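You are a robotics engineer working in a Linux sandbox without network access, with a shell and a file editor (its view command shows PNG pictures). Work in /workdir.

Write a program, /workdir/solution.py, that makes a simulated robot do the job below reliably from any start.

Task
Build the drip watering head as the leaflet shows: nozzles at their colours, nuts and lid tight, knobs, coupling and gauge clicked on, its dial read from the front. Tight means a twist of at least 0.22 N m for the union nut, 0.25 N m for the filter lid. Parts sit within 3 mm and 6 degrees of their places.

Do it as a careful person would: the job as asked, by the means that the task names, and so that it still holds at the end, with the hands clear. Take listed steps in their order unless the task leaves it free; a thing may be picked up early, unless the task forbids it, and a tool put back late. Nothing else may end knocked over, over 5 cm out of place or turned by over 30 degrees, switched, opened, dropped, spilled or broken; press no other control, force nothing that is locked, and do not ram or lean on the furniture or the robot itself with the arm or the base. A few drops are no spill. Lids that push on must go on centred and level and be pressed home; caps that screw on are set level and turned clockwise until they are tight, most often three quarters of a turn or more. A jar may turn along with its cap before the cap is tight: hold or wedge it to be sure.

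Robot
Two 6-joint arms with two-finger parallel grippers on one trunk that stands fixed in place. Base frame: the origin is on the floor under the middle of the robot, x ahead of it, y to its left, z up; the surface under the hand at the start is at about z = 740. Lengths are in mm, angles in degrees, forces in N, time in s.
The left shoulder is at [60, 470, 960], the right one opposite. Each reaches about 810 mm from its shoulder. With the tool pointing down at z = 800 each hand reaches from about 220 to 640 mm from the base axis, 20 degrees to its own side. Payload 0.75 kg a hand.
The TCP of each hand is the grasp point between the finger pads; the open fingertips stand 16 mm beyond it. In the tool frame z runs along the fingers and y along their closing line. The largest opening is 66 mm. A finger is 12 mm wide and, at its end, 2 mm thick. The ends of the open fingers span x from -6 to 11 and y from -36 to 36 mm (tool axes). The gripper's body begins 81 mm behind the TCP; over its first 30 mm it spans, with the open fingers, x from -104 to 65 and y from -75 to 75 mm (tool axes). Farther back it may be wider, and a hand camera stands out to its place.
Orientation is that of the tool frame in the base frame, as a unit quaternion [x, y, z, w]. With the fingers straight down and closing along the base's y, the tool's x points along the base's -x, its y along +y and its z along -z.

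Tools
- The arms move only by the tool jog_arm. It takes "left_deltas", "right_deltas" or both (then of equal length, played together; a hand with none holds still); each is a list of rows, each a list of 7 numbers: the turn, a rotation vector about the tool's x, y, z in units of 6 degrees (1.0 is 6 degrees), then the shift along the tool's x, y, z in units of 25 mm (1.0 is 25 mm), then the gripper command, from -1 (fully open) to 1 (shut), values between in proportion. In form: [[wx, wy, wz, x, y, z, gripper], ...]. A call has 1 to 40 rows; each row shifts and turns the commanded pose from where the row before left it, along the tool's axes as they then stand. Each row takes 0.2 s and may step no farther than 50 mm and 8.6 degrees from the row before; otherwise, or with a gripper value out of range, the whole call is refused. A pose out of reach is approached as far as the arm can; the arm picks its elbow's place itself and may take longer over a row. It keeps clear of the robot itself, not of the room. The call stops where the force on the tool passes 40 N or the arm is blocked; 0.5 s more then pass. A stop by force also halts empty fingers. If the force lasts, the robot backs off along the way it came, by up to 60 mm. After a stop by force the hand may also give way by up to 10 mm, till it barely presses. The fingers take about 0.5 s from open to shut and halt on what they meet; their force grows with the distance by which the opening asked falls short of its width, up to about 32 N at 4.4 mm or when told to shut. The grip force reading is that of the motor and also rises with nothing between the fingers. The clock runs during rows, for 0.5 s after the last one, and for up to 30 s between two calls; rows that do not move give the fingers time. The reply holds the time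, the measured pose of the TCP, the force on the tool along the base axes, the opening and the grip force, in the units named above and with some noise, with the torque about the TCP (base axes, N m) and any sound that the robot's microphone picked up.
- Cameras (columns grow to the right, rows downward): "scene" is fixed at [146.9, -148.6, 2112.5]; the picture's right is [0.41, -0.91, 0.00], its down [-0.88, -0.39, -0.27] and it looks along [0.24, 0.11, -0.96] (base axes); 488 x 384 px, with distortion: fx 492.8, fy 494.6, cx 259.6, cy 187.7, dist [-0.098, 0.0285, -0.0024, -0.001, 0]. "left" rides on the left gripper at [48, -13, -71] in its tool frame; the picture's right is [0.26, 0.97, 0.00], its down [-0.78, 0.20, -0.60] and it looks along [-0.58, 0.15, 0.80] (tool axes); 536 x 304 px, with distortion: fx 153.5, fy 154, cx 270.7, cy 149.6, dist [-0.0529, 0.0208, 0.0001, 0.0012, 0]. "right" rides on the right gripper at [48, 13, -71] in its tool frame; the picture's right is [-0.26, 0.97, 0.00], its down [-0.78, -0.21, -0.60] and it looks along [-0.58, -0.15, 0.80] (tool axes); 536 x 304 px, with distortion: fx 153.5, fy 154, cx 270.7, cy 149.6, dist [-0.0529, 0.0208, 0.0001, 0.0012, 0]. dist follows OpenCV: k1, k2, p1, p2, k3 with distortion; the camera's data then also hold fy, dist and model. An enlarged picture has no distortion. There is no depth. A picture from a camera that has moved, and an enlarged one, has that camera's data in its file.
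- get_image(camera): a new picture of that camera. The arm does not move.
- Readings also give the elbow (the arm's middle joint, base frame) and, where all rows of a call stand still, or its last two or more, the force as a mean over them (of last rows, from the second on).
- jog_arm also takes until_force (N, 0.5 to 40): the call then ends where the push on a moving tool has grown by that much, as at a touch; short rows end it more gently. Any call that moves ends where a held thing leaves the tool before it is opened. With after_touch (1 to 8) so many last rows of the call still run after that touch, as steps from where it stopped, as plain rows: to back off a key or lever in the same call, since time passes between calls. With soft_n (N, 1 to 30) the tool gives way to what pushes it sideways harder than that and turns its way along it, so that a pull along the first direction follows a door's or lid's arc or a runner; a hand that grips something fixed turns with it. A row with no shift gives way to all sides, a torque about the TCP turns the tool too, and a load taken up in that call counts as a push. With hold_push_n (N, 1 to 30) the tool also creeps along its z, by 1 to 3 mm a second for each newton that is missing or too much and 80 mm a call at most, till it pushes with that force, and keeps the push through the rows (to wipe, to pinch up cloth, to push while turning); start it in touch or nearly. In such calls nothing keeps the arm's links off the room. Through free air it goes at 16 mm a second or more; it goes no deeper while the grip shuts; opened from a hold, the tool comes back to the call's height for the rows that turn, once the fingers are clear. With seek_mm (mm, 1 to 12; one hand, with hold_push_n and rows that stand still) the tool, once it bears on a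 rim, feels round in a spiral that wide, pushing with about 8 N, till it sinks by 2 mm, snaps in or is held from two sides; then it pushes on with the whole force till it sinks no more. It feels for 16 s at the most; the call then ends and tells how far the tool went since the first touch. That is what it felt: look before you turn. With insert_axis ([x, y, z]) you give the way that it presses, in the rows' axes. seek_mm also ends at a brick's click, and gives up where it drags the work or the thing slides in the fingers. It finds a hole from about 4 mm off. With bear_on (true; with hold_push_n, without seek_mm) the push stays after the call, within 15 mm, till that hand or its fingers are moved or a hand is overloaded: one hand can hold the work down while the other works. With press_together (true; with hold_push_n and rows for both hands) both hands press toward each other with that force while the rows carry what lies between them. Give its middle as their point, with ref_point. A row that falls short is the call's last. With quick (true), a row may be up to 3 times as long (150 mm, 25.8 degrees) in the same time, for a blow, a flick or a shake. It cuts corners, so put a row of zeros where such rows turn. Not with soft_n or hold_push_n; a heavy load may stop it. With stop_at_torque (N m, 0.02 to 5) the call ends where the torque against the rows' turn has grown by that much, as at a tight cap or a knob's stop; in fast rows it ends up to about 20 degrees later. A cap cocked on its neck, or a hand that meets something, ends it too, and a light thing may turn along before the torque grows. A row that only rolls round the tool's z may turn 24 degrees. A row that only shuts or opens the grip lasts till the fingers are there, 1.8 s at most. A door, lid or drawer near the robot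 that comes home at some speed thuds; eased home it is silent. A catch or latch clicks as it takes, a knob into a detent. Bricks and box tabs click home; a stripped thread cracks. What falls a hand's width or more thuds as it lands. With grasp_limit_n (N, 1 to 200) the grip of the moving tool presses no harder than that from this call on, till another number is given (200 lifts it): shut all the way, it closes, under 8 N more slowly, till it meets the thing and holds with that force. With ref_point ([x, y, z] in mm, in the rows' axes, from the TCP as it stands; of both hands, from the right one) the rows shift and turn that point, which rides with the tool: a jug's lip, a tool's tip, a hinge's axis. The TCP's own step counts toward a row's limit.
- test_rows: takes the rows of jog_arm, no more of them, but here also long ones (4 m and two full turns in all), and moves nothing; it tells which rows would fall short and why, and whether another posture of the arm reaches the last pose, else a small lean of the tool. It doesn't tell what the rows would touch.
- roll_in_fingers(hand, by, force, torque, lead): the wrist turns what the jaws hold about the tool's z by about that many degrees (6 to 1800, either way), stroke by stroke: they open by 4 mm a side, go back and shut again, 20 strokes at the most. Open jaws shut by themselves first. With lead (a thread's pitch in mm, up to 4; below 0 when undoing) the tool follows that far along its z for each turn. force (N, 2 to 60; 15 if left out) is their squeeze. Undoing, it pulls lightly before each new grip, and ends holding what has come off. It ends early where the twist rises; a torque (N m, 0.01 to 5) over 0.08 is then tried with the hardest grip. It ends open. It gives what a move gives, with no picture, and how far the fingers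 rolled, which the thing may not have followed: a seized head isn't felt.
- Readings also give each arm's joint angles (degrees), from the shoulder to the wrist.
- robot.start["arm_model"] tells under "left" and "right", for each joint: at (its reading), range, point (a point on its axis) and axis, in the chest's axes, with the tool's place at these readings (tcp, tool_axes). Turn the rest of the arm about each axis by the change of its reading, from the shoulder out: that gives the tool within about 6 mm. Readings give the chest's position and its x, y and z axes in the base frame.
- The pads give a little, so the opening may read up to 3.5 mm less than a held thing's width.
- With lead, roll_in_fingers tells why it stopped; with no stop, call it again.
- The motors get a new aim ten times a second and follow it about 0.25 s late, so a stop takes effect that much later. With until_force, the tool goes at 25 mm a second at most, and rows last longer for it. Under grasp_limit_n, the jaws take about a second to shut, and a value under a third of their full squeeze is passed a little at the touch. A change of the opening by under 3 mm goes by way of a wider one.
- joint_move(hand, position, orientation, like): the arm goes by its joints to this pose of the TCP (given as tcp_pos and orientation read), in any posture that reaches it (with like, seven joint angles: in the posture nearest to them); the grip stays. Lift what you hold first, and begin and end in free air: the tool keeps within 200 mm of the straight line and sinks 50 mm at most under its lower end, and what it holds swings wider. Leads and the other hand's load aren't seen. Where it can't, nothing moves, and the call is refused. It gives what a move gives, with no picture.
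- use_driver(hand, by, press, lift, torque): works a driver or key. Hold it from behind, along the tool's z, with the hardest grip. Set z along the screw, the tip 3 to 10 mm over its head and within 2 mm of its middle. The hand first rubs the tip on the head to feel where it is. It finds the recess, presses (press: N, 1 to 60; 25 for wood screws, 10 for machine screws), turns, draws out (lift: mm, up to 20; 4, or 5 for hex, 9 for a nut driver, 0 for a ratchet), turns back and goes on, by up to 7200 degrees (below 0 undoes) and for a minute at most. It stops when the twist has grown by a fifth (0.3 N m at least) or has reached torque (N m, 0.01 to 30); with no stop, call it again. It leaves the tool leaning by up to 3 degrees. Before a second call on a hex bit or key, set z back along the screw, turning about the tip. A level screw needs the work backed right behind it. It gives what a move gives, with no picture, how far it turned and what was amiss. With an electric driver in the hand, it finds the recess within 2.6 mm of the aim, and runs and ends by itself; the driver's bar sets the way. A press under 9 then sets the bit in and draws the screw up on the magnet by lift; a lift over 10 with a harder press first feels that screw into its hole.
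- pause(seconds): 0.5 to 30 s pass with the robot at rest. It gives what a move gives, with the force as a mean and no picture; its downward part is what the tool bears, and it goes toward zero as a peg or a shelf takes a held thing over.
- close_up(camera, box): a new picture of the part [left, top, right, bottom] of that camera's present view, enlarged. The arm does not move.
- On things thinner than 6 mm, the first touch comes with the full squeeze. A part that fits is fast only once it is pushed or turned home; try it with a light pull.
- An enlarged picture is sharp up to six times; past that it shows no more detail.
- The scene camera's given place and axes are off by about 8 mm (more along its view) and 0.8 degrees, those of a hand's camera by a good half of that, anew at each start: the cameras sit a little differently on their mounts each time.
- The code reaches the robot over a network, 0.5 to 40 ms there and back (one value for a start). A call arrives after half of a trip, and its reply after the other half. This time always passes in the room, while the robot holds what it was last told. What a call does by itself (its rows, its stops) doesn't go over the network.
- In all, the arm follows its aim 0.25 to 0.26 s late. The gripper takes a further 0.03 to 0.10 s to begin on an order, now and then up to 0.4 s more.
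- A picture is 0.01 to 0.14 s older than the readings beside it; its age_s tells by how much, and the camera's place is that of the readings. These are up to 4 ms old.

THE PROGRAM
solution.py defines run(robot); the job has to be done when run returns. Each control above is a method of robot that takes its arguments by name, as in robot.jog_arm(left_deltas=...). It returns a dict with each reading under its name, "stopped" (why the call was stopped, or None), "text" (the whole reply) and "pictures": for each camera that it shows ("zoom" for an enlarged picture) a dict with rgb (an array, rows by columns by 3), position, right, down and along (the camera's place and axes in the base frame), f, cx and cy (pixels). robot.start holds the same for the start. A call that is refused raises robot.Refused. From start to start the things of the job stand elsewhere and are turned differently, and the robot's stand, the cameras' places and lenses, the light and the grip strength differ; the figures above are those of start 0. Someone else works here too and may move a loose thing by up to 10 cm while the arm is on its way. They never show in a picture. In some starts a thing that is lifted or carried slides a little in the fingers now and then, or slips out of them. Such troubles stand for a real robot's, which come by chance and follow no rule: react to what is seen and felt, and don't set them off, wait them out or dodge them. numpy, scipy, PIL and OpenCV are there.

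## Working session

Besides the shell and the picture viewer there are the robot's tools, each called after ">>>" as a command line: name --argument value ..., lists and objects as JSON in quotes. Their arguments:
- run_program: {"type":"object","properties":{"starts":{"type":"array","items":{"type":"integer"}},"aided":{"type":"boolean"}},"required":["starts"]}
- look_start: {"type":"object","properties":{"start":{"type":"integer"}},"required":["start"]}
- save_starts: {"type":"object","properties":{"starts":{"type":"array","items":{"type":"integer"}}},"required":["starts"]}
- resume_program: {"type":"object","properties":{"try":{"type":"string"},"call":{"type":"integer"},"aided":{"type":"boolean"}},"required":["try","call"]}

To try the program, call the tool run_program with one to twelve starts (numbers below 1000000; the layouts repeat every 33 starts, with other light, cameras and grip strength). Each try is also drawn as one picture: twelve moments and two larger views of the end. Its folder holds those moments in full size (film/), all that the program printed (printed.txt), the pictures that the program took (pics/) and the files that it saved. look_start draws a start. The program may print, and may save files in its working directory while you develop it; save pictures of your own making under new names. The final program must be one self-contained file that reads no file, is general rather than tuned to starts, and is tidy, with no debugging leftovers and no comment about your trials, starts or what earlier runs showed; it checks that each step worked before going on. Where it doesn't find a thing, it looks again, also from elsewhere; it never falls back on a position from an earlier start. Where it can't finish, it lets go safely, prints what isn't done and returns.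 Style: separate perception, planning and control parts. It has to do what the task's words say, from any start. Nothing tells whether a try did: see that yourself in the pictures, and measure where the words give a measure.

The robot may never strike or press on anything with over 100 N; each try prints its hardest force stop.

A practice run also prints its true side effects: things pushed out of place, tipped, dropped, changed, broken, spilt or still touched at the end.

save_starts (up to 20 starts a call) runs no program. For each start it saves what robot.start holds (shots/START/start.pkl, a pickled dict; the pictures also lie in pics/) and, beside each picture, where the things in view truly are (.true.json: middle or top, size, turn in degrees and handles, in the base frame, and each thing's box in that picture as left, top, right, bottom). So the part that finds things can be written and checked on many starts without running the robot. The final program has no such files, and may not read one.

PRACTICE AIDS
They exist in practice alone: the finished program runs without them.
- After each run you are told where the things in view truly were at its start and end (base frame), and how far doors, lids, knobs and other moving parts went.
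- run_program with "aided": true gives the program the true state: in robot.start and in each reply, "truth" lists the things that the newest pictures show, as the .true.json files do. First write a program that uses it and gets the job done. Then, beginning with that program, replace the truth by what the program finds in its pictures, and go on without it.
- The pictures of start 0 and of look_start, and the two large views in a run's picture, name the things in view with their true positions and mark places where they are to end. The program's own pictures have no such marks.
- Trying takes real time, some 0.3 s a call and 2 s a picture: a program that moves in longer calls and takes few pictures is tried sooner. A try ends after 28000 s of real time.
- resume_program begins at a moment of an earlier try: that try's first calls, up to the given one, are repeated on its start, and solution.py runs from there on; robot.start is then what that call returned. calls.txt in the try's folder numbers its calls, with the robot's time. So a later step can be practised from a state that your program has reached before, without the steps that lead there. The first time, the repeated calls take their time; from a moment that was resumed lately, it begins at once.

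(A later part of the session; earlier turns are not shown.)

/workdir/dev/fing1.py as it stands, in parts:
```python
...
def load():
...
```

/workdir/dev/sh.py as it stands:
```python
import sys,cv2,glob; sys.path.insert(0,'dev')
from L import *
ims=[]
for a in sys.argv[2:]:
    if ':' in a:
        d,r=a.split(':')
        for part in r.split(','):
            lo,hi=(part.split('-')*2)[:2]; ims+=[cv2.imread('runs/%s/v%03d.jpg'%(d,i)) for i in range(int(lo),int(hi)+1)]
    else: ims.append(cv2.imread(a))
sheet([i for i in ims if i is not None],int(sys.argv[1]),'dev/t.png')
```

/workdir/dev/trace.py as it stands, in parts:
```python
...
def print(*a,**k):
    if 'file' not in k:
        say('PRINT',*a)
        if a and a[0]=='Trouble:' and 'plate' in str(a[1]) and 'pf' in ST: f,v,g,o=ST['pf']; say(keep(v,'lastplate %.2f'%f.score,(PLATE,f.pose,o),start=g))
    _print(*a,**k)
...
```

```bash
cd /workdir && awk '$1>985' runs/029_start0/log.txt | grep -v "roll \|  sunk\|pull\|  plate 0.[6-9]\|  settle" | cut -c1-260 | head -150
```

```text
 992.8    ! jog_arm  ['heard: snap']
 992.8   lower True 62.3(0.2,-0.8) 59.4(-0.8,-1.0) 55.8(-1.9,-0.8) 55.5(-0.6,-0.6) 54.4(0.4,0.5)F3 54.3(0.6,0.5)F3 53.8(0.5,0.5)F6 49.4(-3.2,0.2)F9 47.7(-2.6,0.1)F6 47.4(-2.2,0.1)F6 47.0(-2.1,0.1)F9 46.3(-1.7,-0.2)F12 44.7(-1.6,-0.3)F15 43.7(-1.5,-0.3)F15 43.3
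 997.2   SEATED 0.97 [-0.9 -1.2 -0.6] tilt 1.8 v170
 997.2 ===== valve knob 0.0 call 630 real 1184
 997.2  approach valve knob [644. 330. 756.] left pitch 15 cost 1.0 to [316.  39. 791.]
1002.1   part valve knob 0.78 at [641.6 330.5 748.3] tilt 0 d [-2.7  1.   2.7] v171
1004.4   part valve knob 0.75 at [643.2 329.1 746.8] tilt 1 d [ 1.6 -1.4 -1.6] v172
1013.3   closed 26.5 32.3
1016.4   held 0.74 129 change [-1.5  0.6  1.5 -2.4 -1.9  0.7] gap 26.5 v173
1016.4  insert 0.0
1023.1   held 0.80 65 change [-0.4  0.1  0.6 -0.  -0.4  0. ] gap 26.5 v174
1026.0   held 0.72 80 change [-0.3 -0.4 -0.   2.7 -1.3 -0.6] gap 26.5 v176
1042.1    ! jog_arm  ['heard: snap']
1042.1   lower True 57.6(-1.3,-0.7) 56.5(-1.1,-1.2) 55.3(-0.2,-0.7) 54.6(0.1,-0.7) 54.4(0.3,-0.6)F3 51.6(0.1,-0.3)F6 50.4(0.2,-0.2)F3 49.2(0.3,-0.2)F3 49.1(0.4,-0.2)F3 49.0(0.3,-0.3)F6 48.7(0.3,-0.2)F9 45.2(-0.1,-0.2)F12
1043.0    ! jog_arm  ['heard: pop']
1046.1   SEATED 0.95 [-0.4 -0.8 -0.8] tilt 2.8 v179
1046.1 ===== valve knob 78.0 call 671 real 1256
1046.1  approach valve knob [644. 399. 757.] left pitch 10 cost 0.4 to [309. -38. 791.]
1051.7   part valve knob 0.73 at [642.6 400.  747.4] tilt 0 d [-1.6  0.7  0.7] v180
1053.9   part valve knob 0.79 at [642.1 398.7 747.6] tilt 0 d [-0.5 -1.4  0.2] v181
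1063.0   closed 27.0 31.9
1066.2   held 0.84 131 change [-3.   0.6  3.5 -2.8 -1.9  0.5] gap 27.0 v182
1066.2  insert 78.0
1073.8   held 0.75 69 change [ 0.   0.1  0.1 -0.2 -0.2  0. ] gap 27.0 v183
1076.5   held 0.74 86 change [ 0.1 -0.2 -0.4  1.6 -0.9 -0.2] gap 27.0 v185
1088.8    ! jog_arm  ['heard: snap']
1088.8   lower True 58.9(-0.7,-0.3) 55.4(-0.7,-0.0) 51.0(-0.3,0.1) 46.9(-0.2,0.1) 45.5(0.5,0.0)
1092.8   SEATED 0.93 [-1.4 -1.   0.7] tilt 1.7 v188
1092.8 ===== rubber seal -78.0 call 706 real 1313
1092.8  approach rubber seal [443. 260. 746.] left pitch 0 cost 0.2 to [263. 122. 799.]
1097.3   part rubber seal 0.94 at [443.4 258.7 752.6] tilt 0 d [-0.1 -1.3  9. ] v189
1097.3  approach rubber seal [443. 259. 755.] left pitch 0 cost 0.0 to [263. 122. 799.]
1099.9   part rubber seal 0.90 at [442.5 259.3 753.2] tilt 0 d [-1.   0.6  0.5] v190
1101.9   part rubber seal 0.97 at [442.7 259.  752.1] tilt 0 d [ 0.2 -0.3 -1.1] v191
1110.0   closed 18.1 8.0
1113.2   held 0.97 157 change [ 1.1  0.4 -0.6 -1.8 -1.5  0. ] gap 18.1 v192
1113.2  insert -78.0
1117.4   held 0.88 65 change [ 0.2 -0.2 -0.6  0.6 -0.5  0. ] gap 18.1 v193
1119.8   held 0.92 66 change [ 0.3 -0.1 -0.1  0.5  1.6 -0. ] gap 18.1 v195
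1127.2   lower True 58.2(0.5,-0.1) 58.1(0.6,0.0) 58.0(0.7,-0.0) 58.1(0.7,-0.0)
1131.1   SEATED 0.77 [ 1.4  0.5 -5.1] tilt 2.5 v198
1131.1 ===== rubber seal 0.0 call 736 real 1363
1131.1  approach rubber seal [445. 332. 749.] left pitch 0 cost 0.5 to [256.  44. 799.]
1135.1   part rubber seal 0.94 at [444.3 328.2 752.2] tilt 0 d [-1.9 -3.3  5.2] v199
1135.1  approach rubber seal [444. 328. 755.] left pitch 0 cost 0.0 to [256.  44. 799.]
1137.9   part rubber seal 0.87 at [442.9 329.4 752.8] tilt 0 d [-1.4  1.2  0.6] v200
1139.9   part rubber seal 0.97 at [443.3 329.5 751.7] tilt 0 d [ 0.4  0.1 -1.1] v201
1149.7   closed 18.5 7.3
1152.8   held 0.95 149 change [ 1.   0.5 -1.5 -1.9  0.1 -0. ] gap 18.5 v202
1152.8  insert 0.0
1158.3   held 0.90 63 change [ 0.1 -0.2 -0.3  0.6 -0.9  0. ] gap 18.5 v203
1160.6   held 0.82 68 change [ 0.3 -0.3 -0.3  1.7  2.2 -0. ] gap 18.5 v205
1172.5   lower True 58.4(-0.1,1.3) 58.3(0.1,1.4) 58.3(0.2,1.5) 58.2(1.4,1.5)
1176.1   SEATED 0.75 [ 0.8  0.8 -2.6] tilt 8.4 v208
1176.1 ===== rubber seal 78.0 call 772 real 1424
1176.1  approach rubber seal [445. 405. 746.] left pitch 10 cost 0.6 to [249. -34. 799.]
1180.9   part rubber seal 0.92 at [443.4 399.  753. ] tilt 0 d [-1.4 -6.8  9.1] v209
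1180.9  approach rubber seal [443. 399. 755.] left pitch 0 cost 0.0 to [249. -34. 799.]
1184.7   part rubber seal 0.88 at [443.2 400.2 752.3] tilt 0 d [-0.2  1.2 -0.7] v210
1186.7   part rubber seal 0.97 at [443.4 400.  751.7] tilt 0 d [ 0.2 -0.2 -0.6] v211
1196.0   closed 18.3 6.3
1199.2   held 0.95 147 change [ 1.5  0.5 -0.8 -1.4 -0.4 -0. ] gap 18.3 v212
1199.2  insert 78.0
1206.0   held 0.87 61 change [ 0.1 -0.3 -0.2  1.   0.4 -0. ] gap 18.3 v213
1208.3   held 0.87 70 change [ 0.3 -0.1 -0.5  0.7  0.1  0. ] gap 18.3 v215
1220.1   lower False 58.4(-0.3,1.4) 58.4(-0.4,1.5) 58.4(-0.4,1.5) 58.4(-0.4,1.5)
1222.6   held 0.82 73 change [-0.1  0.1  0.2 -0.6 -0.2 -0. ] gap 18.3 v217
1233.8   lower False 58.5(0.7,-0.4) 58.5(1.0,-0.3) 58.6(1.0,-0.3) 58.6(1.0,-0.3)
1235.8   held 0.87 70 change [-0.1  0.   0.2  0.  -0.2  0. ] gap 18.3 v219
1245.0   lower True 58.1(2.8,-0.6) 58.1(2.7,-0.5) 58.1(2.8,-0.6) 58.1(2.8,-0.6)
1248.8   SEATED 0.74 [-4.3 -4.7 23.7] tilt 4.6 v222
1248.8 ===== red nozzle -78.0 call 832 real 1553
1248.8  approach red nozzle [509. 329. 763.] left pitch 0 cost 0.0 to [263. 122. 795.]
1253.8   part red nozzle 0.93 at [509.  329.5 743.8] tilt 1 d [0.4 0.1 3.5] v223
1256.1   part red nozzle 0.92 at [507.8 330.  745.9] tilt 1 d [-1.2  0.5  2.1] v224
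1262.8   closed 11.6 19.8
1266.0   held 0.87 68 change [-0.3  0.1 -2.9  0.2 -1.4  0. ] gap 11.6 v225
1266.0  insert -78.0
1271.0   held 0.85 47 change [-0.  -0.1  0.5  0.1  0.3  0. ] gap 11.6 v226
1273.5   held 0.80 54 change [ 0.   0.  -0.4 -0.1 -0.2 -0. ] gap 11.6 v228
1286.2   lower True 57.2(0.4,-0.8) 54.4(0.6,-0.2) 51.2(0.7,-0.4) 50.9(1.1,-0.3) 50.8(1.2,-0.4)F3
1290.4   SEATED 0.85 [ 1.   0.3 -2.2] tilt 1.2 v231
1290.4 ===== blue nozzle 0.0 call 864 real 1613
1290.4  approach blue nozzle [509. 260. 765.] left pitch 0 cost 0.0 to [255.  45. 795.]
1294.1   part blue nozzle 0.99 at [507.3 259.4 744.3] tilt 1 d [-2.1 -0.7  2.2] v232
1296.1   part blue nozzle 0.95 at [506.8 260.  746.4] tilt 1 d [-0.5  0.6  2.1] v233
1300.8   closed 11.6 18.7
1303.9   held 0.93 67 change [ 1.5  0.4 -0.8 -0.4 -0.5 -0. ] gap 11.6 v234
1303.9  insert 0.0
1309.5   held 0.93 45 change [ 0.  -0.   0.4  0.   0.4 -0. ] gap 11.6 v235
1311.8   held 0.81 52 change [ 0.   0.  -0.4  0.  -0.3  0. ] gap 11.6 v237
1322.2   lower True 57.8(0.6,0.5) 54.6(-0.2,0.3) 53.0(0.1,0.3) 51.1(-0.1,0.2) 51.0(0.1,0.2) 50.9(0.3,0.2)F3
1326.9   SEATED 0.84 [-0.2 -0.1 -0.1] tilt 1.3 v240
1326.9 ===== yellow nozzle 78.0 call 892 real 1669
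1326.9  approach yellow nozzle [509. 402. 767.] left pitch 0 cost 0.0 to [249. -33. 795.]
1331.7   part yellow nozzle 1.00 at [508.2 400.2 743.4] tilt 1 d [-0.8 -2.1 -0.4] v241
1333.9   part yellow nozzle 0.93 at [507.1 400.5 745.6] tilt 1 d [-1.1  0.3  2.2] v242
1340.4   closed 11.8 19.4
1343.5   held 0.89 75 change [ 1.3  0.7 -1.4 -1.2 -1.   0. ] gap 11.6 v243
1343.5  insert 78.0
1350.8   held 0.81 52 change [-0.1 -0.1  1.   0.2  0.6 -0. ] gap 11.6 v244
1353.1   held 0.71 62 change [ 0.1  0.  -0.8 -0.1 -0.5  0. ] gap 11.6 v246
1358.5   lower True 53.0(-0.4,0.5) 51.0(0.0,0.4) 51.1(0.2,0.4) 51.2(0.0,0.3)F3
1362.9   SEATED 0.82 [ 0.1  0.6 -1.7] tilt 0.9 v249
1362.9 ===== union nut -78.0 call 917 real 1723
1362.9  approach union nut [576. 252. 760.] left pitch 5 cost 0.1 to [263. 122. 798.]
1367.8   part union nut 0.96 at [574.1 255.2 749.5] tilt 0 d [-1.9  3.1 -2.6] v250
1370.0   part union nut 0.98 at [574.2 254.8 748.7] tilt 0 d [ 0.2 -0.3 -0.8] v251
1378.4   closed 35.1 31.8
1381.7   held 0.97 197 change [-0.1 -0.1  0.5  0.1 -0.1 -0. ] gap 35.1 v252
1381.7  insert -78.0
1386.9   held 0.88 118 change [-0.2 -0.1  0.4  0.1 -0.1 -0. ] gap 35.1 v253
1389.6   held 0.89 127 change [ 0.  -0.1 -0.2  0.4 -0.3 -0. ] gap 35.1 v255
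1410.0   lower True 91.2(-0.2,-0.6) 82.9(-0.3,-0.4) 75.1(-0.1,-0.8) 67.8(0.2,0.2) 62.3(-0.4,-0.5) 59.9(-0.1,-0.4) 58.0(-0.1,0.1) 57.4(0.3,-0.0) 56.2(-0.9,-0.6)F3 54.9(-1.1,-0.9)F3 54.9(-1.0,-0.8)F3
1414.0  screw
1428.5   closed 34.4 31.8
1446.2   closed 34.2 31.9
1468.0   closed 33.9 32.0
1486.0   closed 33.7 32.4
1492.2    ! jog_arm stopped in row 22 (left hand): the torque grew by the amount asked; the commanded pose is now the measured one []
1497.6  turned 1102
1497.6   SEATED 0.89 [-0.8 -0.1  0.7] tilt 1.6 v260
1497.6 ===== union nut 0.0 call 995 real 1937
1497.6  approach union nut [574. 330. 761.] left pitch 0 cost 0.0 to [255.  44. 798.]
1502.3   part union nut 0.96 at [574.6 330.3 750.5] tilt 0 d [ 1.1  0.4 -2.8] v261
1504.3   part union nut 0.93 at [574.7 329.7 748.8] tilt 0 d [ 0.1 -0.6 -1.6] v262
1510.0   closed 34.2 31.7
1513.2   held 0.94 189 change [-0.2 -0.3  0.4  0.1 -0.2  0. ] gap 34.2 v263
1513.2  insert 0.0
1519.2   held 0.90 108 change [ 0.2 -0.   0.  -0.3  0.3 -0. ] gap 34.2 v264
1521.5   held 0.86 139 change [-0.2 -0.1  0.1  0.6 -0.5  0. ] gap 34.2 v266
1534.3   lower True 91.9(-0.9,-0.5) 82.5(-1.1,-0.6) 72.9(-0.9,-0.7) 64.1(-0.3,-0.0) 58.3(-1.6,0.0) 55.2(-1.7,-0.7) 55.1(-1.5,-0.7) 55.1(-1.5,-0.6)F3
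1538.3  screw
1550.6   closed 33.7 32.1
1564.6   closed 33.7 31.9
1579.3   closed 33.7 32.0
1597.0   closed 33.7 31.7
1603.9    ! jog_arm stopped in row 22 (left hand): the torque grew by the amount asked; the commanded pose is now the measured one []
1609.3  turned 1110
1609.3   SEATED 0.88 [-1.4  0.7  2.4] tilt 0.9 v271
1609.3 ===== union nut 78.0 call 1057 real 2135
1609.3  approach union nut [575. 404. 760.] left pitch 0 cost 0.0 to [248. -32. 798.]
1614.8   part union nut 0.90 at [574.6 405.1 749.7] tilt 0 d [-0.1  1.5 -2.6] v272
1616.8   part union nut 0.96 at [575.1 404.8 748.4] tilt 0 d [ 0.5 -0.3 -1.3] v273
1622.7   closed 35.1 31.4
1625.8   held 0.94 194 change [ 0.  -0.2 -0.1  0.  -0.1  0. ] gap 35.1 v274
1625.8  insert 78.0
1633.1   held 0.85 111 change [-0.1 -0.3  0.2  0.7 -0.2  0. ] gap 35.1 v275
1635.2   held 0.89 140 change [ 0.1  0.1 -0.1 -0.1  0.   0. ] gap 35.1 v277
1652.0   lower True 91.9(0.4,-1.2) 82.7(0.1,-1.6) 73.9(0.5,-0.9) 64.9(0.2,-0.9) 59.5(-0.3,-0.6) 58.9(1.2,-0.7) 58.4(1.2,-0.7)F3
```

```bash
cd /workdir && python3 dev/sh.py 3 029_start0:179,198,208,215,217,219,221,222,249 && cat runs/029_start0/printed.txt | tail -20; ls runs/029_start0 | grep -v "^v" | head -40
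```

```text
Trouble: the fingers closed to 0 mm on the filter gasket
Trouble: the fingers closed to 0 mm on the filter gasket
Trouble: stopped in row 3 (right hand): the force on the tool passed its limit at 40 N (the readings are from after the stop); the commanded pose is now the measured one
Trouble: stopped in row 6 (right hand): the force on the tool passed its limit at 40 N (the readings are from after the stop); the commanded pose is now the measured one
Trouble: no view of [689.  46. 758.]
Trouble: the left hand cannot reach [ 291. -161.  766.]
Trouble: the valve knob is not seen any more
Trouble: the left hand cannot reach [323. 113. 831.]
calls.txt
film
film.png
log.txt
pics
printed.txt
solution.py
state1057.pkl
state130.pkl
state160.pkl
state184.pkl
state221.pkl
state255.pkl
state320.pkl
state361.pkl
state460.pkl
state474.pkl
state511.pkl
state545.pkl
state558.pkl
state589.pkl
state630.pkl
state671.pkl
state706.pkl
state736.pkl
state772.pkl
state832.pkl
state864.pkl
state892.pkl
state917.pkl
state995.pkl
```

View /workdir/dev/t.png

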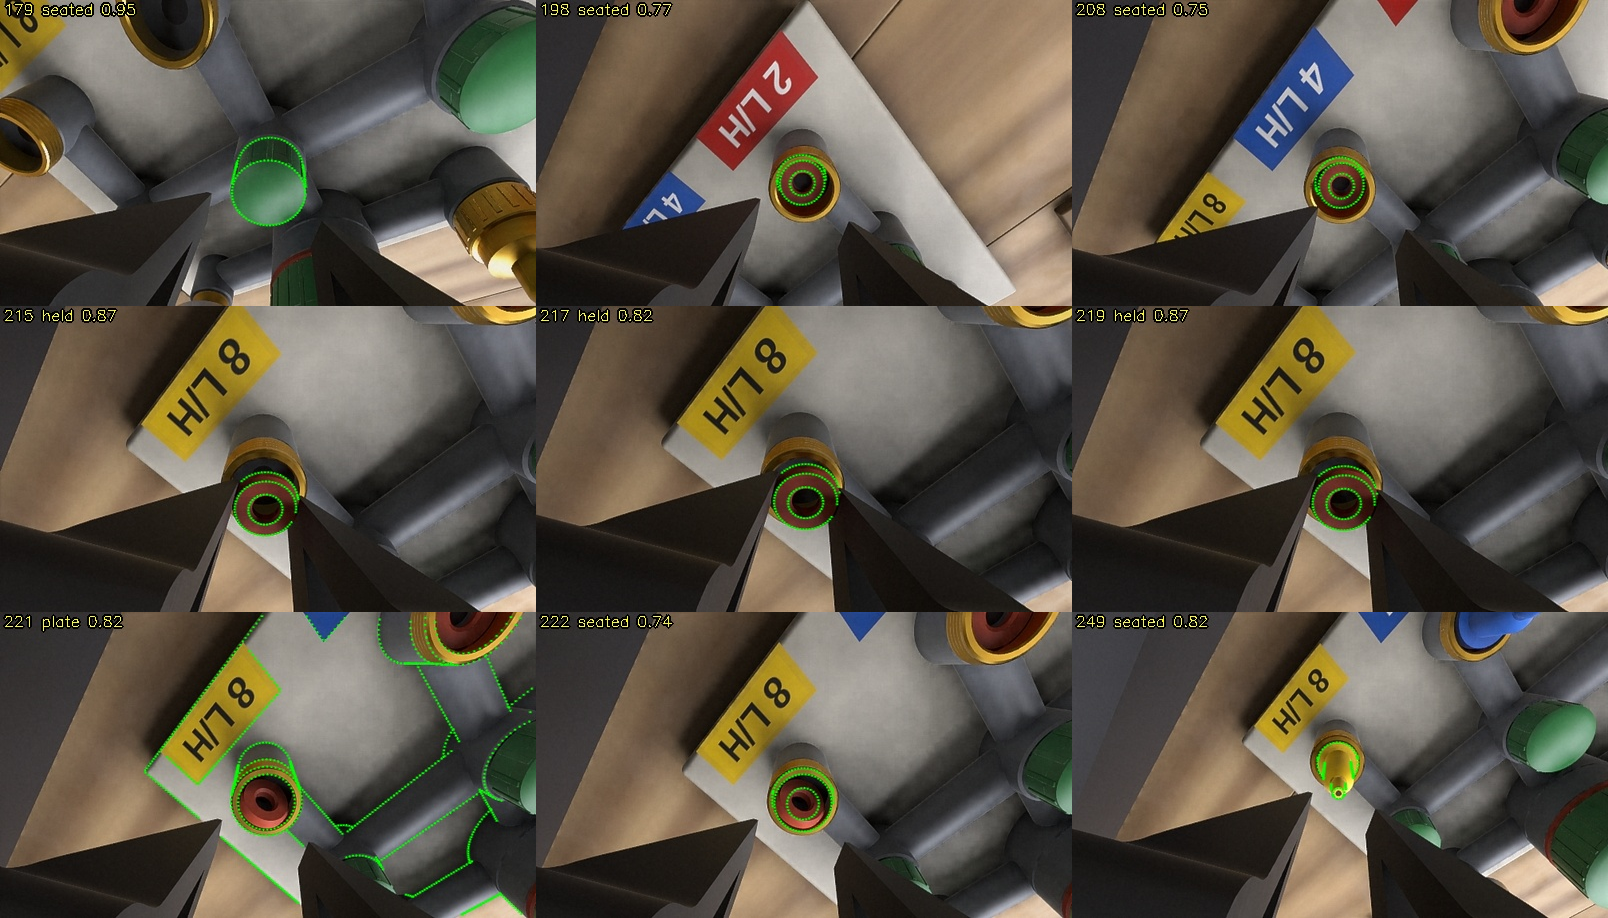

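```bash
cd /workdir && awk '$1>1092 && $1<1250' runs/029_start0/log.txt | cut -c1-200 | grep -v approach; python3 - <<'E'
import json,glob
d=json.load(open(glob.glob('shots/0/pics/*scene.true.json')[0]))
for t in (d if isinstance(d,list) else d['things']): print({k:v for k,v in t.items() if k!='box'})
E
```

```text
1092.8   plate 0.88 435 d [-0.   0.2  0.3  0.  -0.1 -0.2]  v187
1092.8   SEATED 0.93 [-1.4 -1.   0.7] tilt 1.7 v188
1092.8 ===== rubber seal -78.0 call 706 real 1313
1097.3   part rubber seal 0.94 at [443.4 258.7 752.6] tilt 0 d [-0.1 -1.3  9. ] v189
1099.9   part rubber seal 0.90 at [442.5 259.3 753.2] tilt 0 d [-1.   0.6  0.5] v190
1101.9   part rubber seal 0.97 at [442.7 259.  752.1] tilt 0 d [ 0.2 -0.3 -1.1] v191
1107.5   sunk [ 0.8  0.1 -1.7 -0.1 -0.   0.2]
1110.0   closed 18.1 8.0
1113.2   held 0.97 157 change [ 1.1  0.4 -0.6 -1.8 -1.5  0. ] gap 18.1 v192
1113.2  insert -78.0
1117.4   held 0.88 65 change [ 0.2 -0.2 -0.6  0.6 -0.5  0. ] gap 18.1 v193
1117.4   plate 0.90 327 d [-0.5 -0.8  0.6 -0.4 -0.1 -0.1] fresh v194
1119.8   held 0.92 66 change [ 0.3 -0.1 -0.1  0.5  1.6 -0. ] gap 18.1 v195
1119.8   plate 0.93 252 d [-0.4 -0.3  0.3 -0.1 -0.  -0.1]  v196
1127.2   sunk [ 0.2 -0.6  3.5  0.1 -0.3  0.4]
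1127.2   lower True 58.2(0.5,-0.1) 58.1(0.6,0.0) 58.0(0.7,-0.0) 58.1(0.7,-0.0)
1131.1   plate 0.90 270 d [ 0.3 -0.3  0.5 -0.  -0.   0. ]  v197
1131.1   SEATED 0.77 [ 1.4  0.5 -5.1] tilt 2.5 v198
1131.1 ===== rubber seal 0.0 call 736 real 1363
1135.1   part rubber seal 0.94 at [444.3 328.2 752.2] tilt 0 d [-1.9 -3.3  5.2] v199
1137.9   part rubber seal 0.87 at [442.9 329.4 752.8] tilt 0 d [-1.4  1.2  0.6] v200
1139.9   part rubber seal 0.97 at [443.3 329.5 751.7] tilt 0 d [ 0.4  0.1 -1.1] v201
1144.7   settle [ 0.3  1.3 -1.7  1.   0.1  0.6]
1147.1   sunk [-0.2  0.6 -0.6  0.1  0.   0.1]
1149.7   closed 18.5 7.3
1152.8   held 0.95 149 change [ 1.   0.5 -1.5 -1.9  0.1 -0. ] gap 18.5 v202
1152.8  insert 0.0
1158.3   held 0.90 63 change [ 0.1 -0.2 -0.3  0.6 -0.9  0. ] gap 18.5 v203
1158.3   plate 0.84 426 d [ 0.5 -0.1  0.2 -0.3 -0.1  0. ] fresh v204
1160.6   held 0.82 68 change [ 0.3 -0.3 -0.3  1.7  2.2 -0. ] gap 18.5 v205
1160.6   plate 0.84 359 d [ 0.  -0.9  0.1 -0.2 -0.1 -0.1]  v206
1167.2   settle [ 1.1  0.3 -1.8 -3.4 -1.8 -0.3]
1172.5   sunk [ 1.8 -0.5  3.6 -0.2 -0.5 -0.1]
1172.5   lower True 58.4(-0.1,1.3) 58.3(0.1,1.4) 58.3(0.2,1.5) 58.2(1.4,1.5)
1176.1   plate 0.81 445 d [ 0.4 -0.7  0.1 -0.1 -0.1 -0. ]  v207
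1176.1   SEATED 0.75 [ 0.8  0.8 -2.6] tilt 8.4 v208
1176.1 ===== rubber seal 78.0 call 772 real 1424
1180.9   part rubber seal 0.92 at [443.4 399.  753. ] tilt 0 d [-1.4 -6.8  9.1] v209
1184.7   part rubber seal 0.88 at [443.2 400.2 752.3] tilt 0 d [-0.2  1.2 -0.7] v210
1186.7   part rubber seal 0.97 at [443.4 400.  751.7] tilt 0 d [ 0.2 -0.2 -0.6] v211
1193.9   sunk [-1.5 -0.2 -1.1 -0.3  0.3 -0.1]
1196.0   closed 18.3 6.3
1199.2   held 0.95 147 change [ 1.5  0.5 -0.8 -1.4 -0.4 -0. ] gap 18.3 v212
1199.2  insert 78.0
1206.0   held 0.87 61 change [ 0.1 -0.3 -0.2  1.   0.4 -0. ] gap 18.3 v213
1206.0   plate 0.84 430 d [ 0.6  0.1  0.1 -0.4 -0.2  0.1] fresh v214
1208.3   held 0.87 70 change [ 0.3 -0.1 -0.5  0.7  0.1  0. ] gap 18.3 v215
1208.3   plate 0.83 403 d [ 0.  -0.8  0.1 -0.  -0.2 -0.1]  v216
1220.1   sunk [0.9 1.  3.9 0.2 0.1 0.2]
1220.1   lower False 58.4(-0.3,1.4) 58.4(-0.4,1.5) 58.4(-0.4,1.5) 58.4(-0.4,1.5)
1222.6   held 0.82 73 change [-0.1  0.1  0.2 -0.6 -0.2 -0. ] gap 18.3 v217
1222.6   plate 0.82 390 d [ 0.1 -0.5  0.2  0.1 -0.3 -0.1]  v218
1233.8   sunk [-0.1 -1.1  3.9 -0.3 -0.   0.3]
1233.8   lower False 58.5(0.7,-0.4) 58.5(1.0,-0.3) 58.6(1.0,-0.3) 58.6(1.0,-0.3)
1235.8   held 0.87 70 change [-0.1  0.   0.2  0.  -0.2  0. ] gap 18.3 v219
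1235.8   plate 0.81 388 d [ 0.5 -0.1  0.2 -0.  -0.2 -0.1]  v220
1245.0   sunk [ 0.5 -2.8  3.5 -0.7 -0.3  0.1]
1245.0   lower True 58.1(2.8,-0.6) 58.1(2.7,-0.5) 58.1(2.8,-0.6) 58.1(2.8,-0.6)
1248.8   plate 0.82 502 d [ 0.3 -0.1  0.5  0.1 -0.1 -0. ]  v221
1248.8   SEATED 0.74 [-4.3 -4.7 23.7] tilt 4.6 v222
1248.8 ===== red nozzle -78.0 call 832 real 1553
{'name': 'manifold plate', 'centre': [572.0, 48.0, 779.0], 'size': [240.0, 200.0, 79.0], 'yaw': -92.0, 'tilt': 0, 'foot_top_z': [740.0, 819.0]}
{'name': 'rubber seal', 'centre': [440.0, 400.0, 757.0], 'size': [20.0, 20.0, 5.0], 'yaw': -90.0, 'tilt': 0, 'foot_top_z': [755.0, 760.0]}
{'name': 'red nozzle', 'centre': [505.0, 330.0, 771.0], 'size': [20.0, 20.0, 46.0], 'yaw': -90.0, 'tilt': 0, 'foot_top_z': [748.0, 794.0]}
{'name': 'rubber seal', 'centre': [440.0, 330.0, 757.0], 'size': [20.0, 20.0, 5.0], 'yaw': -90.0, 'tilt': 0, 'foot_top_z': [755.0, 760.0]}
{'name': 'blue nozzle', 'centre': [505.0, 260.0, 771.0], 'size': [20.0, 20.0, 46.0], 'yaw': -90.0, 'tilt': 0, 'foot_top_z': [748.0, 794.0]}
{'name': 'rubber seal', 'centre': [440.0, 260.0, 757.0], 'size': [20.0, 20.0, 5.0], 'yaw': -90.0, 'tilt': 0, 'foot_top_z': [755.0, 760.0]}
{'name': 'yellow nozzle', 'centre': [505.0, 400.0, 771.0], 'size': [20.0, 20.0, 46.0], 'yaw': -90.0, 'tilt': 0, 'foot_top_z': [748.0, 794.0]}
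{'name': 'filter screen', 'centre': [617.0, -327.0, 772.0], 'size': [28.0, 28.0, 48.0], 'yaw': -9.0, 'tilt': 0, 'foot_top_z': [748.0, 796.0]}
{'name': 'filter gasket', 'centre': [442.0, -257.0, 757.0], 'size': [58.0, 58.0, 4.0], 'yaw': -91.0, 'tilt': 0, 'foot_top_z': [755.0, 759.0]}
{'name': 'union nut', 'centre': [575.0, 405.0, 756.0], 'size': [36.0, 36.0, 16.0], 'yaw': -90.0, 'tilt': 0, 'foot_top_z': [748.0, 764.0]}
{'name': 'valve knob', 'centre': [643.0, 400.0, 758.0], 'size': [28.0, 28.0, 20.0], 'yaw': -90.0, 'tilt': 0, 'foot_top_z': [748.0, 768.0]}
{'name': 'union nut', 'centre': [575.0, 330.0, 756.0], 'size': [36.0, 36.0, 16.0], 'yaw': -90.0, 'tilt': 0, 'foot_top_z': [748.0, 764.0]}
{'name': 'valve knob', 'centre': [643.0, 330.0, 758.0], 'size': [28.0, 28.0, 20.0], 'yaw': -90.0, 'tilt': 0, 'foot_top_z': [748.0, 768.0]}
{'name': 'union nut', 'centre': [575.0, 255.0, 756.0], 'size': [36.0, 36.0, 16.0], 'yaw': -90.0, 'tilt': 0, 'foot_top_z': [748.0, 764.0]}
{'name': 'valve knob', 'centre': [655.0, 245.0, 758.0], 'size': [28.0, 28.0, 20.0], 'yaw': 162.0, 'tilt': 0, 'foot_top_z': [748.0, 768.0]}
{'name': 'filter lid', 'centre': [534.0, -168.0, 763.0], 'size': [58.0, 58.0, 30.0], 'yaw': -91.0, 'tilt': 0, 'foot_top_z': [748.0, 778.0]}
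```

```bash
cd /workdir && cat runs/029_start11/log.txt | grep -v "roll \|  sunk\|pull\|  plate 0.[6-9]\|  settle\|  part \|  held\|closed\|approach\|find_parts\| insert" | cut -c1-330
```

```text
   3.6 mount 0.98 [ 46.28 -17.26 -70.18]
   3.6 mount 0.97 [ 49.05   9.85 -71.95]
   7.2 find_plate 0.00 0 [0. 0. 0.] v1
   9.3 find_plate 0.00 0 [0. 0. 0.] v2
  11.9 find_plate 0.84 739 [407. 104. 745.] v3
 141.1 READY Mark(x=np.float64(397.1933841585154), y=np.float64(102.55947158657203), z=740.0, yaw=np.float64(-93.63044205280916)) ['red', 'blue', 'yellow'] 17 ['lid 1.00 [ 518 -113  762]', 'nut 1.00 [573 387 763]', 'knob 1.00 [660 312 758]', 'nut 0.98 [572 313 763]', 'nut 0.98 [574 460 762]', 'seal 0.98 [442 390 748]', 'knob 0.9
 141.1 ===== filter screen 0 call 77 real 143
 173.8   lower True 72.8(-0.1,-1.1) 64.4(0.3,-1.3) 54.5(0.9,-1.2) 47.5(-0.3,-0.5) 43.4(-0.7,-0.8) 43.0(0.1,-0.4) 42.9(0.5,-0.3)F3
 177.8   SEATED 0.70 [ 0.2 -0.1  0.6] tilt 0.3 v41
 177.8 ===== filter gasket 0 call 107 real 186
 212.0  put_down
 232.0    ! jog_arm stopped in row 19 (left hand): the arm was blocked (arm near the robot's body); the commanded pose is now the measured one []
 232.0 PRINT Trouble: stopped in row 19 (left hand): the arm was blocked (arm near the robot's body); the commanded pose is now the measured one
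 232.0 RECOVER
 232.0    left [243. -61. 828.] 65.8 v47
 241.6 find_plate 0.85 730 [398. 103. 741.] v48
 241.6 ===== filter gasket 0 call 149 real 257
 292.2   lower True 79.9(-0.2,-0.6) 77.9(-1.0,0.3)
 295.9   SEATED 0.66 [-0.7  0.   4.7] tilt 6.8 v59
 295.9 ===== filter lid 0 call 192 real 321
 315.3  put_down
 372.4   lower True 79.8(-0.3,-1.0) 80.3(2.3,-1.2) 77.8(-0.7,-1.4)F3 77.9(1.5,-0.9) 75.6(-0.8,-0.4)F3 75.5(-0.7,-0.4)F3
 376.6  screw
 449.4    ! jog_arm stopped in row 23 (left hand): the torque grew by the amount asked; the commanded pose is now the measured one []
 455.1  turned 1091
 455.1   SEATED 0.85 [-0.4  0.3 -0.2] tilt 1.6 v74
 455.1 ===== hose coupling -78 call 291 real 497
 480.2  put_down
 550.6    ! jog_arm  ['heard: snap']
 550.6   lower True 66.6(-0.6,-1.7) 64.1(1.1,-1.3) 63.4(1.0,-1.1) 59.7(-1.0,-1.0)F3 58.4(-0.6,-1.0) 57.6(-0.5,-1.0) 56.5(-0.6,-1.0)F3 53.8(-0.5,-0.7)F3 52.4(-0.4,-0.9) 51.9(-0.1,-1.1) 50.4(-0.2,-0.8)F3 50.4(-0.2,-0.9)F3 50.4(-0.2,-0.8)F6 50.0(-0.2,-0.9)F9 47.8(-0.6,-0.8)F12 46.1(-0.5,-0.9)F12
 555.2   SEATED 0.80 [ 0.3 -1.3  2.1] tilt 0.3 v87
 555.2 ===== pressure gauge 78 call 362 real 590
 564.6   dial -87 q 0.69
 566.9   dial -87 q 0.72
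 568.8   dial -132 q 0.72
 578.6   dial -132 q 0.67
 582.6   dial -130 q 0.52
 584.5   dial -130 q 0.52
 595.2    ! jog_arm  ['heard: snap']
 595.2   lower True 57.8(-0.9,0.5) 56.2(0.1,0.5) 54.4(-0.0,0.6) 51.8(-0.8,0.3) 48.7(-0.8,0.4) 47.5(-0.1,0.3) 47.2(0.2,0.5) 46.1(-0.4,0.4)F3
 599.2   SEATED 0.93 [ 0.2 -1.2  0.2] tilt 0.7 v97
 599.2 ===== valve knob -78.0 call 395 real 631
 645.0    ! jog_arm  ['heard: snap']
 645.0   lower True 59.7(-1.1,-0.7) 57.3(0.2,-0.6) 56.0(1.0,-0.4) 54.6(1.0,-0.5) 53.0(1.7,-0.4) 51.7(1.7,-0.5) 49.5(1.6,-0.4) 47.3(1.8,-0.5) 46.0(2.0,-0.6) 45.3(1.9,-0.3)
 648.9   SEATED 0.86 [-0.9 -1.5 -0.1] tilt 2.1 v106
 648.9 ===== valve knob 0.0 call 433 real 687
 688.5    ! jog_arm  ['heard: snap']
 688.5   lower True 61.0(0.9,-0.6) 60.4(1.4,-0.8) 58.2(-0.6,-0.9)F3 53.8(-0.1,-0.3)F3 50.1(0.1,-0.5) 47.2(0.2,-0.4) 45.5(0.3,-0.1)
 692.8   SEATED 0.88 [-0.8 -1.3  0.5] tilt 1.7 v115
 692.8 ===== valve knob 78.0 call 468 real 748
 730.2   lower False 61.5(0.0,0.8) 61.7(0.2,0.8) 60.1(-1.1,1.0)F3 58.6(-2.4,0.4)F3 56.2(-1.6,0.1)F3 55.6(-1.2,0.6)F3 55.8(-1.4,0.7)F6 55.7(-1.7,0.7)F9
 743.1    ! jog_arm  ['heard: snap']
 743.1   lower True 58.7(-1.4,0.0) 56.2(-1.0,0.3) 53.9(0.5,0.2) 52.2(0.6,-0.1) 50.2(0.3,-0.4) 49.0(0.7,-0.3) 48.2(0.4,-0.1) 47.7(0.4,-0.1) 46.3(-0.3,-0.1)F3
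 747.1   SEATED 0.88 [-1.1 -1.4  1. ] tilt 2.0 v126
 747.1 ===== rubber seal -78.0 call 511 real 830
 780.9   lower True 58.4(1.9,0.8) 58.2(2.1,1.0) 58.2(2.2,1.0) 58.2(2.1,1.0)
 784.7   SEATED 0.65 [ 0.9  0.5 -2.8] tilt 7.1 v136
 784.7 ===== rubber seal 0.0 call 542 real 883
 819.2   lower False 59.0(1.6,0.0) 59.0(1.6,0.1) 58.9(1.6,0.1) 58.9(1.6,0.0)
 833.7   lower True 58.3(1.8,-0.5) 58.3(1.9,-0.5) 58.3(1.8,-0.5) 58.3(1.8,-0.6)
 837.8   SEATED 0.69 [ 2.1  3.3 -4.6] tilt 17.6 v148
 837.8 ===== rubber seal 78.0 call 586 real 963
 873.6   lower True 57.8(1.3,0.4) 57.9(1.3,0.4) 58.0(1.4,0.4) 58.0(1.3,0.4)
 878.8   SEATED 0.65 [-0.4 -0.2  3.3] tilt 4.6 v158
 878.8 ===== red nozzle -78.0 call 616 real 1018
 918.0   lower True 58.5(1.8,-1.0) 54.4(0.7,-0.4) 50.9(0.4,-0.1) 50.5(0.7,-0.1) 50.5(0.7,-0.4)F3
 922.1   SEATED 0.89 [ 0.9  0.1 -1.2] tilt 1.5 v167
 922.1 ===== blue nozzle 0.0 call 651 real 1071
 954.5   lower True 56.6(-0.3,-0.3) 52.2(-0.0,0.4) 51.2(0.2,0.1) 51.2(0.3,0.1) 51.2(0.4,-0.0)F3
 959.0   SEATED 0.70 [-0.7 -0.6  4.5] tilt 2.2 v176
 959.0 ===== yellow nozzle 78.0 call 681 real 1119
 994.4   lower True 56.5(-0.1,0.2) 52.7(-0.2,0.2) 51.8(0.2,0.3) 51.8(0.5,0.3) 51.8(0.5,0.2)F3
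 998.6   SEATED 0.83 [ 0.6  0.9 -2.8] tilt 0.8 v185
 998.6 ===== union nut -78.0 call 710 real 1173
1035.5   lower True 91.3(0.2,-0.8) 79.7(0.1,-0.5) 68.5(-0.6,-0.7) 59.4(-0.9,-0.8) 56.9(-0.4,-0.3) 54.6(-0.9,-0.4) 54.5(-0.9,-0.4) 54.5(-0.9,-0.3)F3
1039.8  screw
1105.8    ! jog_arm stopped in row 22 (left hand): the torque grew by the amount asked; the commanded pose is now the measured one []
1111.3  turned 1096
1111.3   SEATED 0.89 [-1.  -0.5  0.3] tilt 0.7 v196
1111.3 ===== union nut 0.0 call 776 real 1375
1146.3   lower True 92.7(-1.2,0.8) 83.1(-1.8,1.1) 73.6(-2.0,0.8) 63.3(-2.2,0.5) 58.5(-2.6,0.8) 55.2(-1.9,-0.1) 55.2(-1.8,-0.1) 55.1(-1.8,-0.1)F3
1150.5  screw
1225.1    ! jog_arm stopped in row 23 (left hand): the torque grew by the amount asked; the commanded pose is now the measured one []
1230.3  turned 1108
1230.3   SEATED 0.91 [-1.2  0.6  2.3] tilt 0.9 v207
1230.3 ===== union nut 78.0 call 844 real 1605
1275.5   lower True 93.8(0.7,-1.6) 84.6(-0.2,-0.8) 74.5(-0.9,-0.6) 64.9(0.5,-0.1) 58.3(0.3,-0.5) 56.0(0.6,-0.4) 56.0(0.9,-0.4) 56.0(1.0,-0.3)F3
1280.0  screw
1355.6    ! jog_arm stopped in row 22 (left hand): the torque grew by the amount asked; the commanded pose is now the measured one []
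1361.2  turned 1095
1361.2   SEATED 0.84 [-1.7 -0.1  2.4] tilt 0.4 v218
1365.3 END calls 920 real 1837
```

```bash
cd /workdir && grep -n "hose coupling" runs/029_start0/log.txt | head -3; awk '$1>520 && $1<720' runs/029_start0/log.txt | grep -v "roll " | cut -c1-300 | head -70; sed -n 361,400p runs/029_start0/calls.txt | cut -c1-250
```

```text
166: 513.2 ===== hose coupling -78 call 320 real 563
167: 513.2  approach hose coupling [ 532. -262.  775.] right pitch 25 cost 7.4 to [387. 113. 790.]
168: 520.9   part hose coupling 0.77 at [ 531.9 -257.9  749.4] tilt 0 d [0.  3.7 0.8] v82
 520.9   part hose coupling 0.77 at [ 531.9 -257.9  749.4] tilt 0 d [0.  3.7 0.8] v82
 522.7   part hose coupling 0.62 at [ 532.2 -257.6  749.6] tilt 0 d [0.4 0.3 0.2] v83
 528.6   sunk [ 0.1  0.2 -1.  -0.1 -0.   0.1]
 530.0   closed 29.0 31.8
 533.4   held 0.75 199 change [-0.9 -0.1 -0.9 -0.1  1.5  0. ] gap 29.0 v84
 533.4  insert -78
 539.7   held 0.74 121 change [ 0.1 -0.  -0.3 -0.1 -0.2  0. ] gap 29.0 v85
 539.7   plate 0.84 554 d [-1.3  1.8 -1.5  0.2 -0.4  0. ] fresh v86
 542.1   held 0.74 144 change [ 0.1  0.1 -0.2 -0.1 -0.1  0. ] gap 29.0 v87
 542.1   plate 0.92 539 d [ 1.2 -0.4 -0.5  0.1  0.2  0.6]  v88
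 564.5    ! jog_arm stopped in row 3 (right hand): the force on the tool passed its limit at 40 N (the readings are from after the stop); the commanded pose is now the measured one []
 564.5 PRINT Trouble: stopped in row 3 (right hand): the force on the tool passed its limit at 40 N (the readings are from after the stop); the commanded pose is now the measured one
 564.5 RECOVER
 564.5    right [382. 110. 809.] 28.8 v89
 568.8    ! jog_arm stopped in row 6 (right hand): the force on the tool passed its limit at 40 N (the readings are from after the stop); the commanded pose is now the measured one []
 568.8 PRINT Trouble: stopped in row 6 (right hand): the force on the tool passed its limit at 40 N (the readings are from after the stop); the commanded pose is now the measured one
 568.8 ===== hose coupling -78 call 361 real 622
 577.7 find_parts ['nut 0.94 [578 252 757]', 'seal 0.82 [444 259 756]', 'nozzle 0.62 [518 267 758]L'] v90
 580.0 find_parts ['seal 0.88 [445 260 755]'] v91
 581.9 find_parts ['seal 0.78 [445 259 755]'] v92
 589.4 find_parts [] v93
 596.9 find_parts ['nut 1.00 [576 252 760]', 'knob 0.96 [657 243 758]'] v94
 600.6 find_parts [] v95
 603.2 find_parts ['nozzle 0.71 [509 331 767]', 'seal 0.94 [445 402 751]', 'seal 0.94 [443 331 753]', 'seal 0.88 [442 262 755]', 'nozzle 0.70 [510 402 766]', 'nozzle 0.62 [507 261 768]'] v96
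 605.8 find_parts ['nut 1.00 [575 404 760]', 'nut 1.00 [574 330 761]', 'nut 1.00 [573 256 760]', 'nozzle 0.71 [508 331 766]', 'seal 1.00 [445 405 746]', 'seal 0.98 [444 332 748]', 'seal 1.00 [443 260 746]', 'knob 1.00 [644 399 757]', 'knob 0.92 [655 245 756]', 'knob 1.00 [644 330 756]', 'nozzle 0.92
 613.8 find_parts ['gauge 0.66 [ 613 -206  771]'] v98
 620.0 find_parts ['nut 0.94 [576 405 759]', 'nut 0.99 [574 331 759]', 'nut 1.00 [575 256 757]', 'nozzle 0.69 [505 331 773]', 'seal 0.94 [446 403 749]', 'seal 1.00 [445 332 749]', 'seal 0.91 [445 260 747]', 'nozzle 0.82 [510 402 766]', 'nozzle 0.81 [509 260 765]'] v99
 623.2 find_parts ['nut 0.89 [577 403 762]', 'nut 0.96 [576 330 764]', 'nut 0.98 [575 257 765]', 'knob 0.97 [644 399 760]', 'knob 1.00 [656 246 759]', 'knob 0.93 [644 330 759]'] v100
 625.9 find_parts ['knob 0.97 [656 243 762]', 'knob 0.97 [645 327 761]'] v101
 634.8 find_parts ['gauge 0.90 [ 617 -208  763]'] v102
 641.5 find_parts [] v103
 645.1 find_parts ['nut 0.94 [574 409 761]', 'nut 0.91 [574 336 761]', 'knob 0.97 [642 402 757]', 'knob 1.00 [642 333 757]'] v104
 647.9 find_parts ['nut 0.97 [572 335 758]', 'nozzle 0.80 [509 329 763]', 'seal 0.88 [443 402 751]', 'seal 0.63 [441 334 755]', 'nozzle 0.85 [508 401 765]'] v105
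 651.1 find_parts ['knob 0.88 [643 402 762]', 'knob 0.97 [642 334 761]'] v106
 658.3 find_parts [] v107
 663.6 find_parts [] v108
 667.0 find_parts [] v109
 669.8 find_parts [] v110
 674.4 find_parts ['gauge 0.90 [ 619 -208  761]'] v111
 677.5 find_parts [] v112
 680.4 find_parts [] v113
 683.6 find_parts [] v114
 685.6 find_parts [] v115
 693.5 find_parts [] v116
 702.0 find_parts [] v117
 706.4 find_parts [] v118
 713.8 find_parts [] v119
 717.1 find_parts ['nut 0.90 [582 403 756]', 'nut 0.96 [581 328 757]', 'nut 1.00 [580 253 757]', 'nozzle 0.67 [510 327 771]', 'seal 0.70 [446 331 756]', 'seal 0.82 [446 260 757]', 'knob 0.91 [652 330 755]', 'knob 0.96 [662 243 756]', 'nozzle 0.61 [513 403 769]', 'nozzle 0.70 [518 270 758]L'] v120
361 568.8 s jog_arm
362 574.2 s jog_arm
363 577.7 s jog_arm
364 577.7 s close_up
365 580.0 s jog_arm
366 580.0 s close_up
367 581.9 s jog_arm
368 581.9 s close_up
369 585.5 s jog_arm
370 589.4 s jog_arm
371 589.5 s close_up
372 592.9 s jog_arm
373 596.9 s jog_arm
374 596.9 s close_up
375 600.6 s jog_arm
376 600.6 s close_up
377 603.2 s jog_arm
378 603.2 s close_up
379 605.8 s jog_arm
380 605.8 s close_up
381 609.0 s jog_arm
382 613.8 s jog_arm
383 613.8 s close_up
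384 617.7 s jog_arm
385 620.0 s jog_arm
386 620.0 s close_up
387 623.2 s jog_arm
388 623.2 s close_up
389 625.9 s jog_arm
390 625.9 s close_up
391 629.9 s jog_arm
392 634.8 s jog_arm
393 634.8 s close_up
394 639.1 s jog_arm
395 641.5 s jog_arm
396 641.5 s close_up
397 645.1 s jog_arm
398 645.1 s close_up
399 647.9 s jog_arm
400 647.9 s close_up
```

```bash
cd /workdir && python3 dev/sh.py 3 029_start0:48-59
```

```text
(no output)
```

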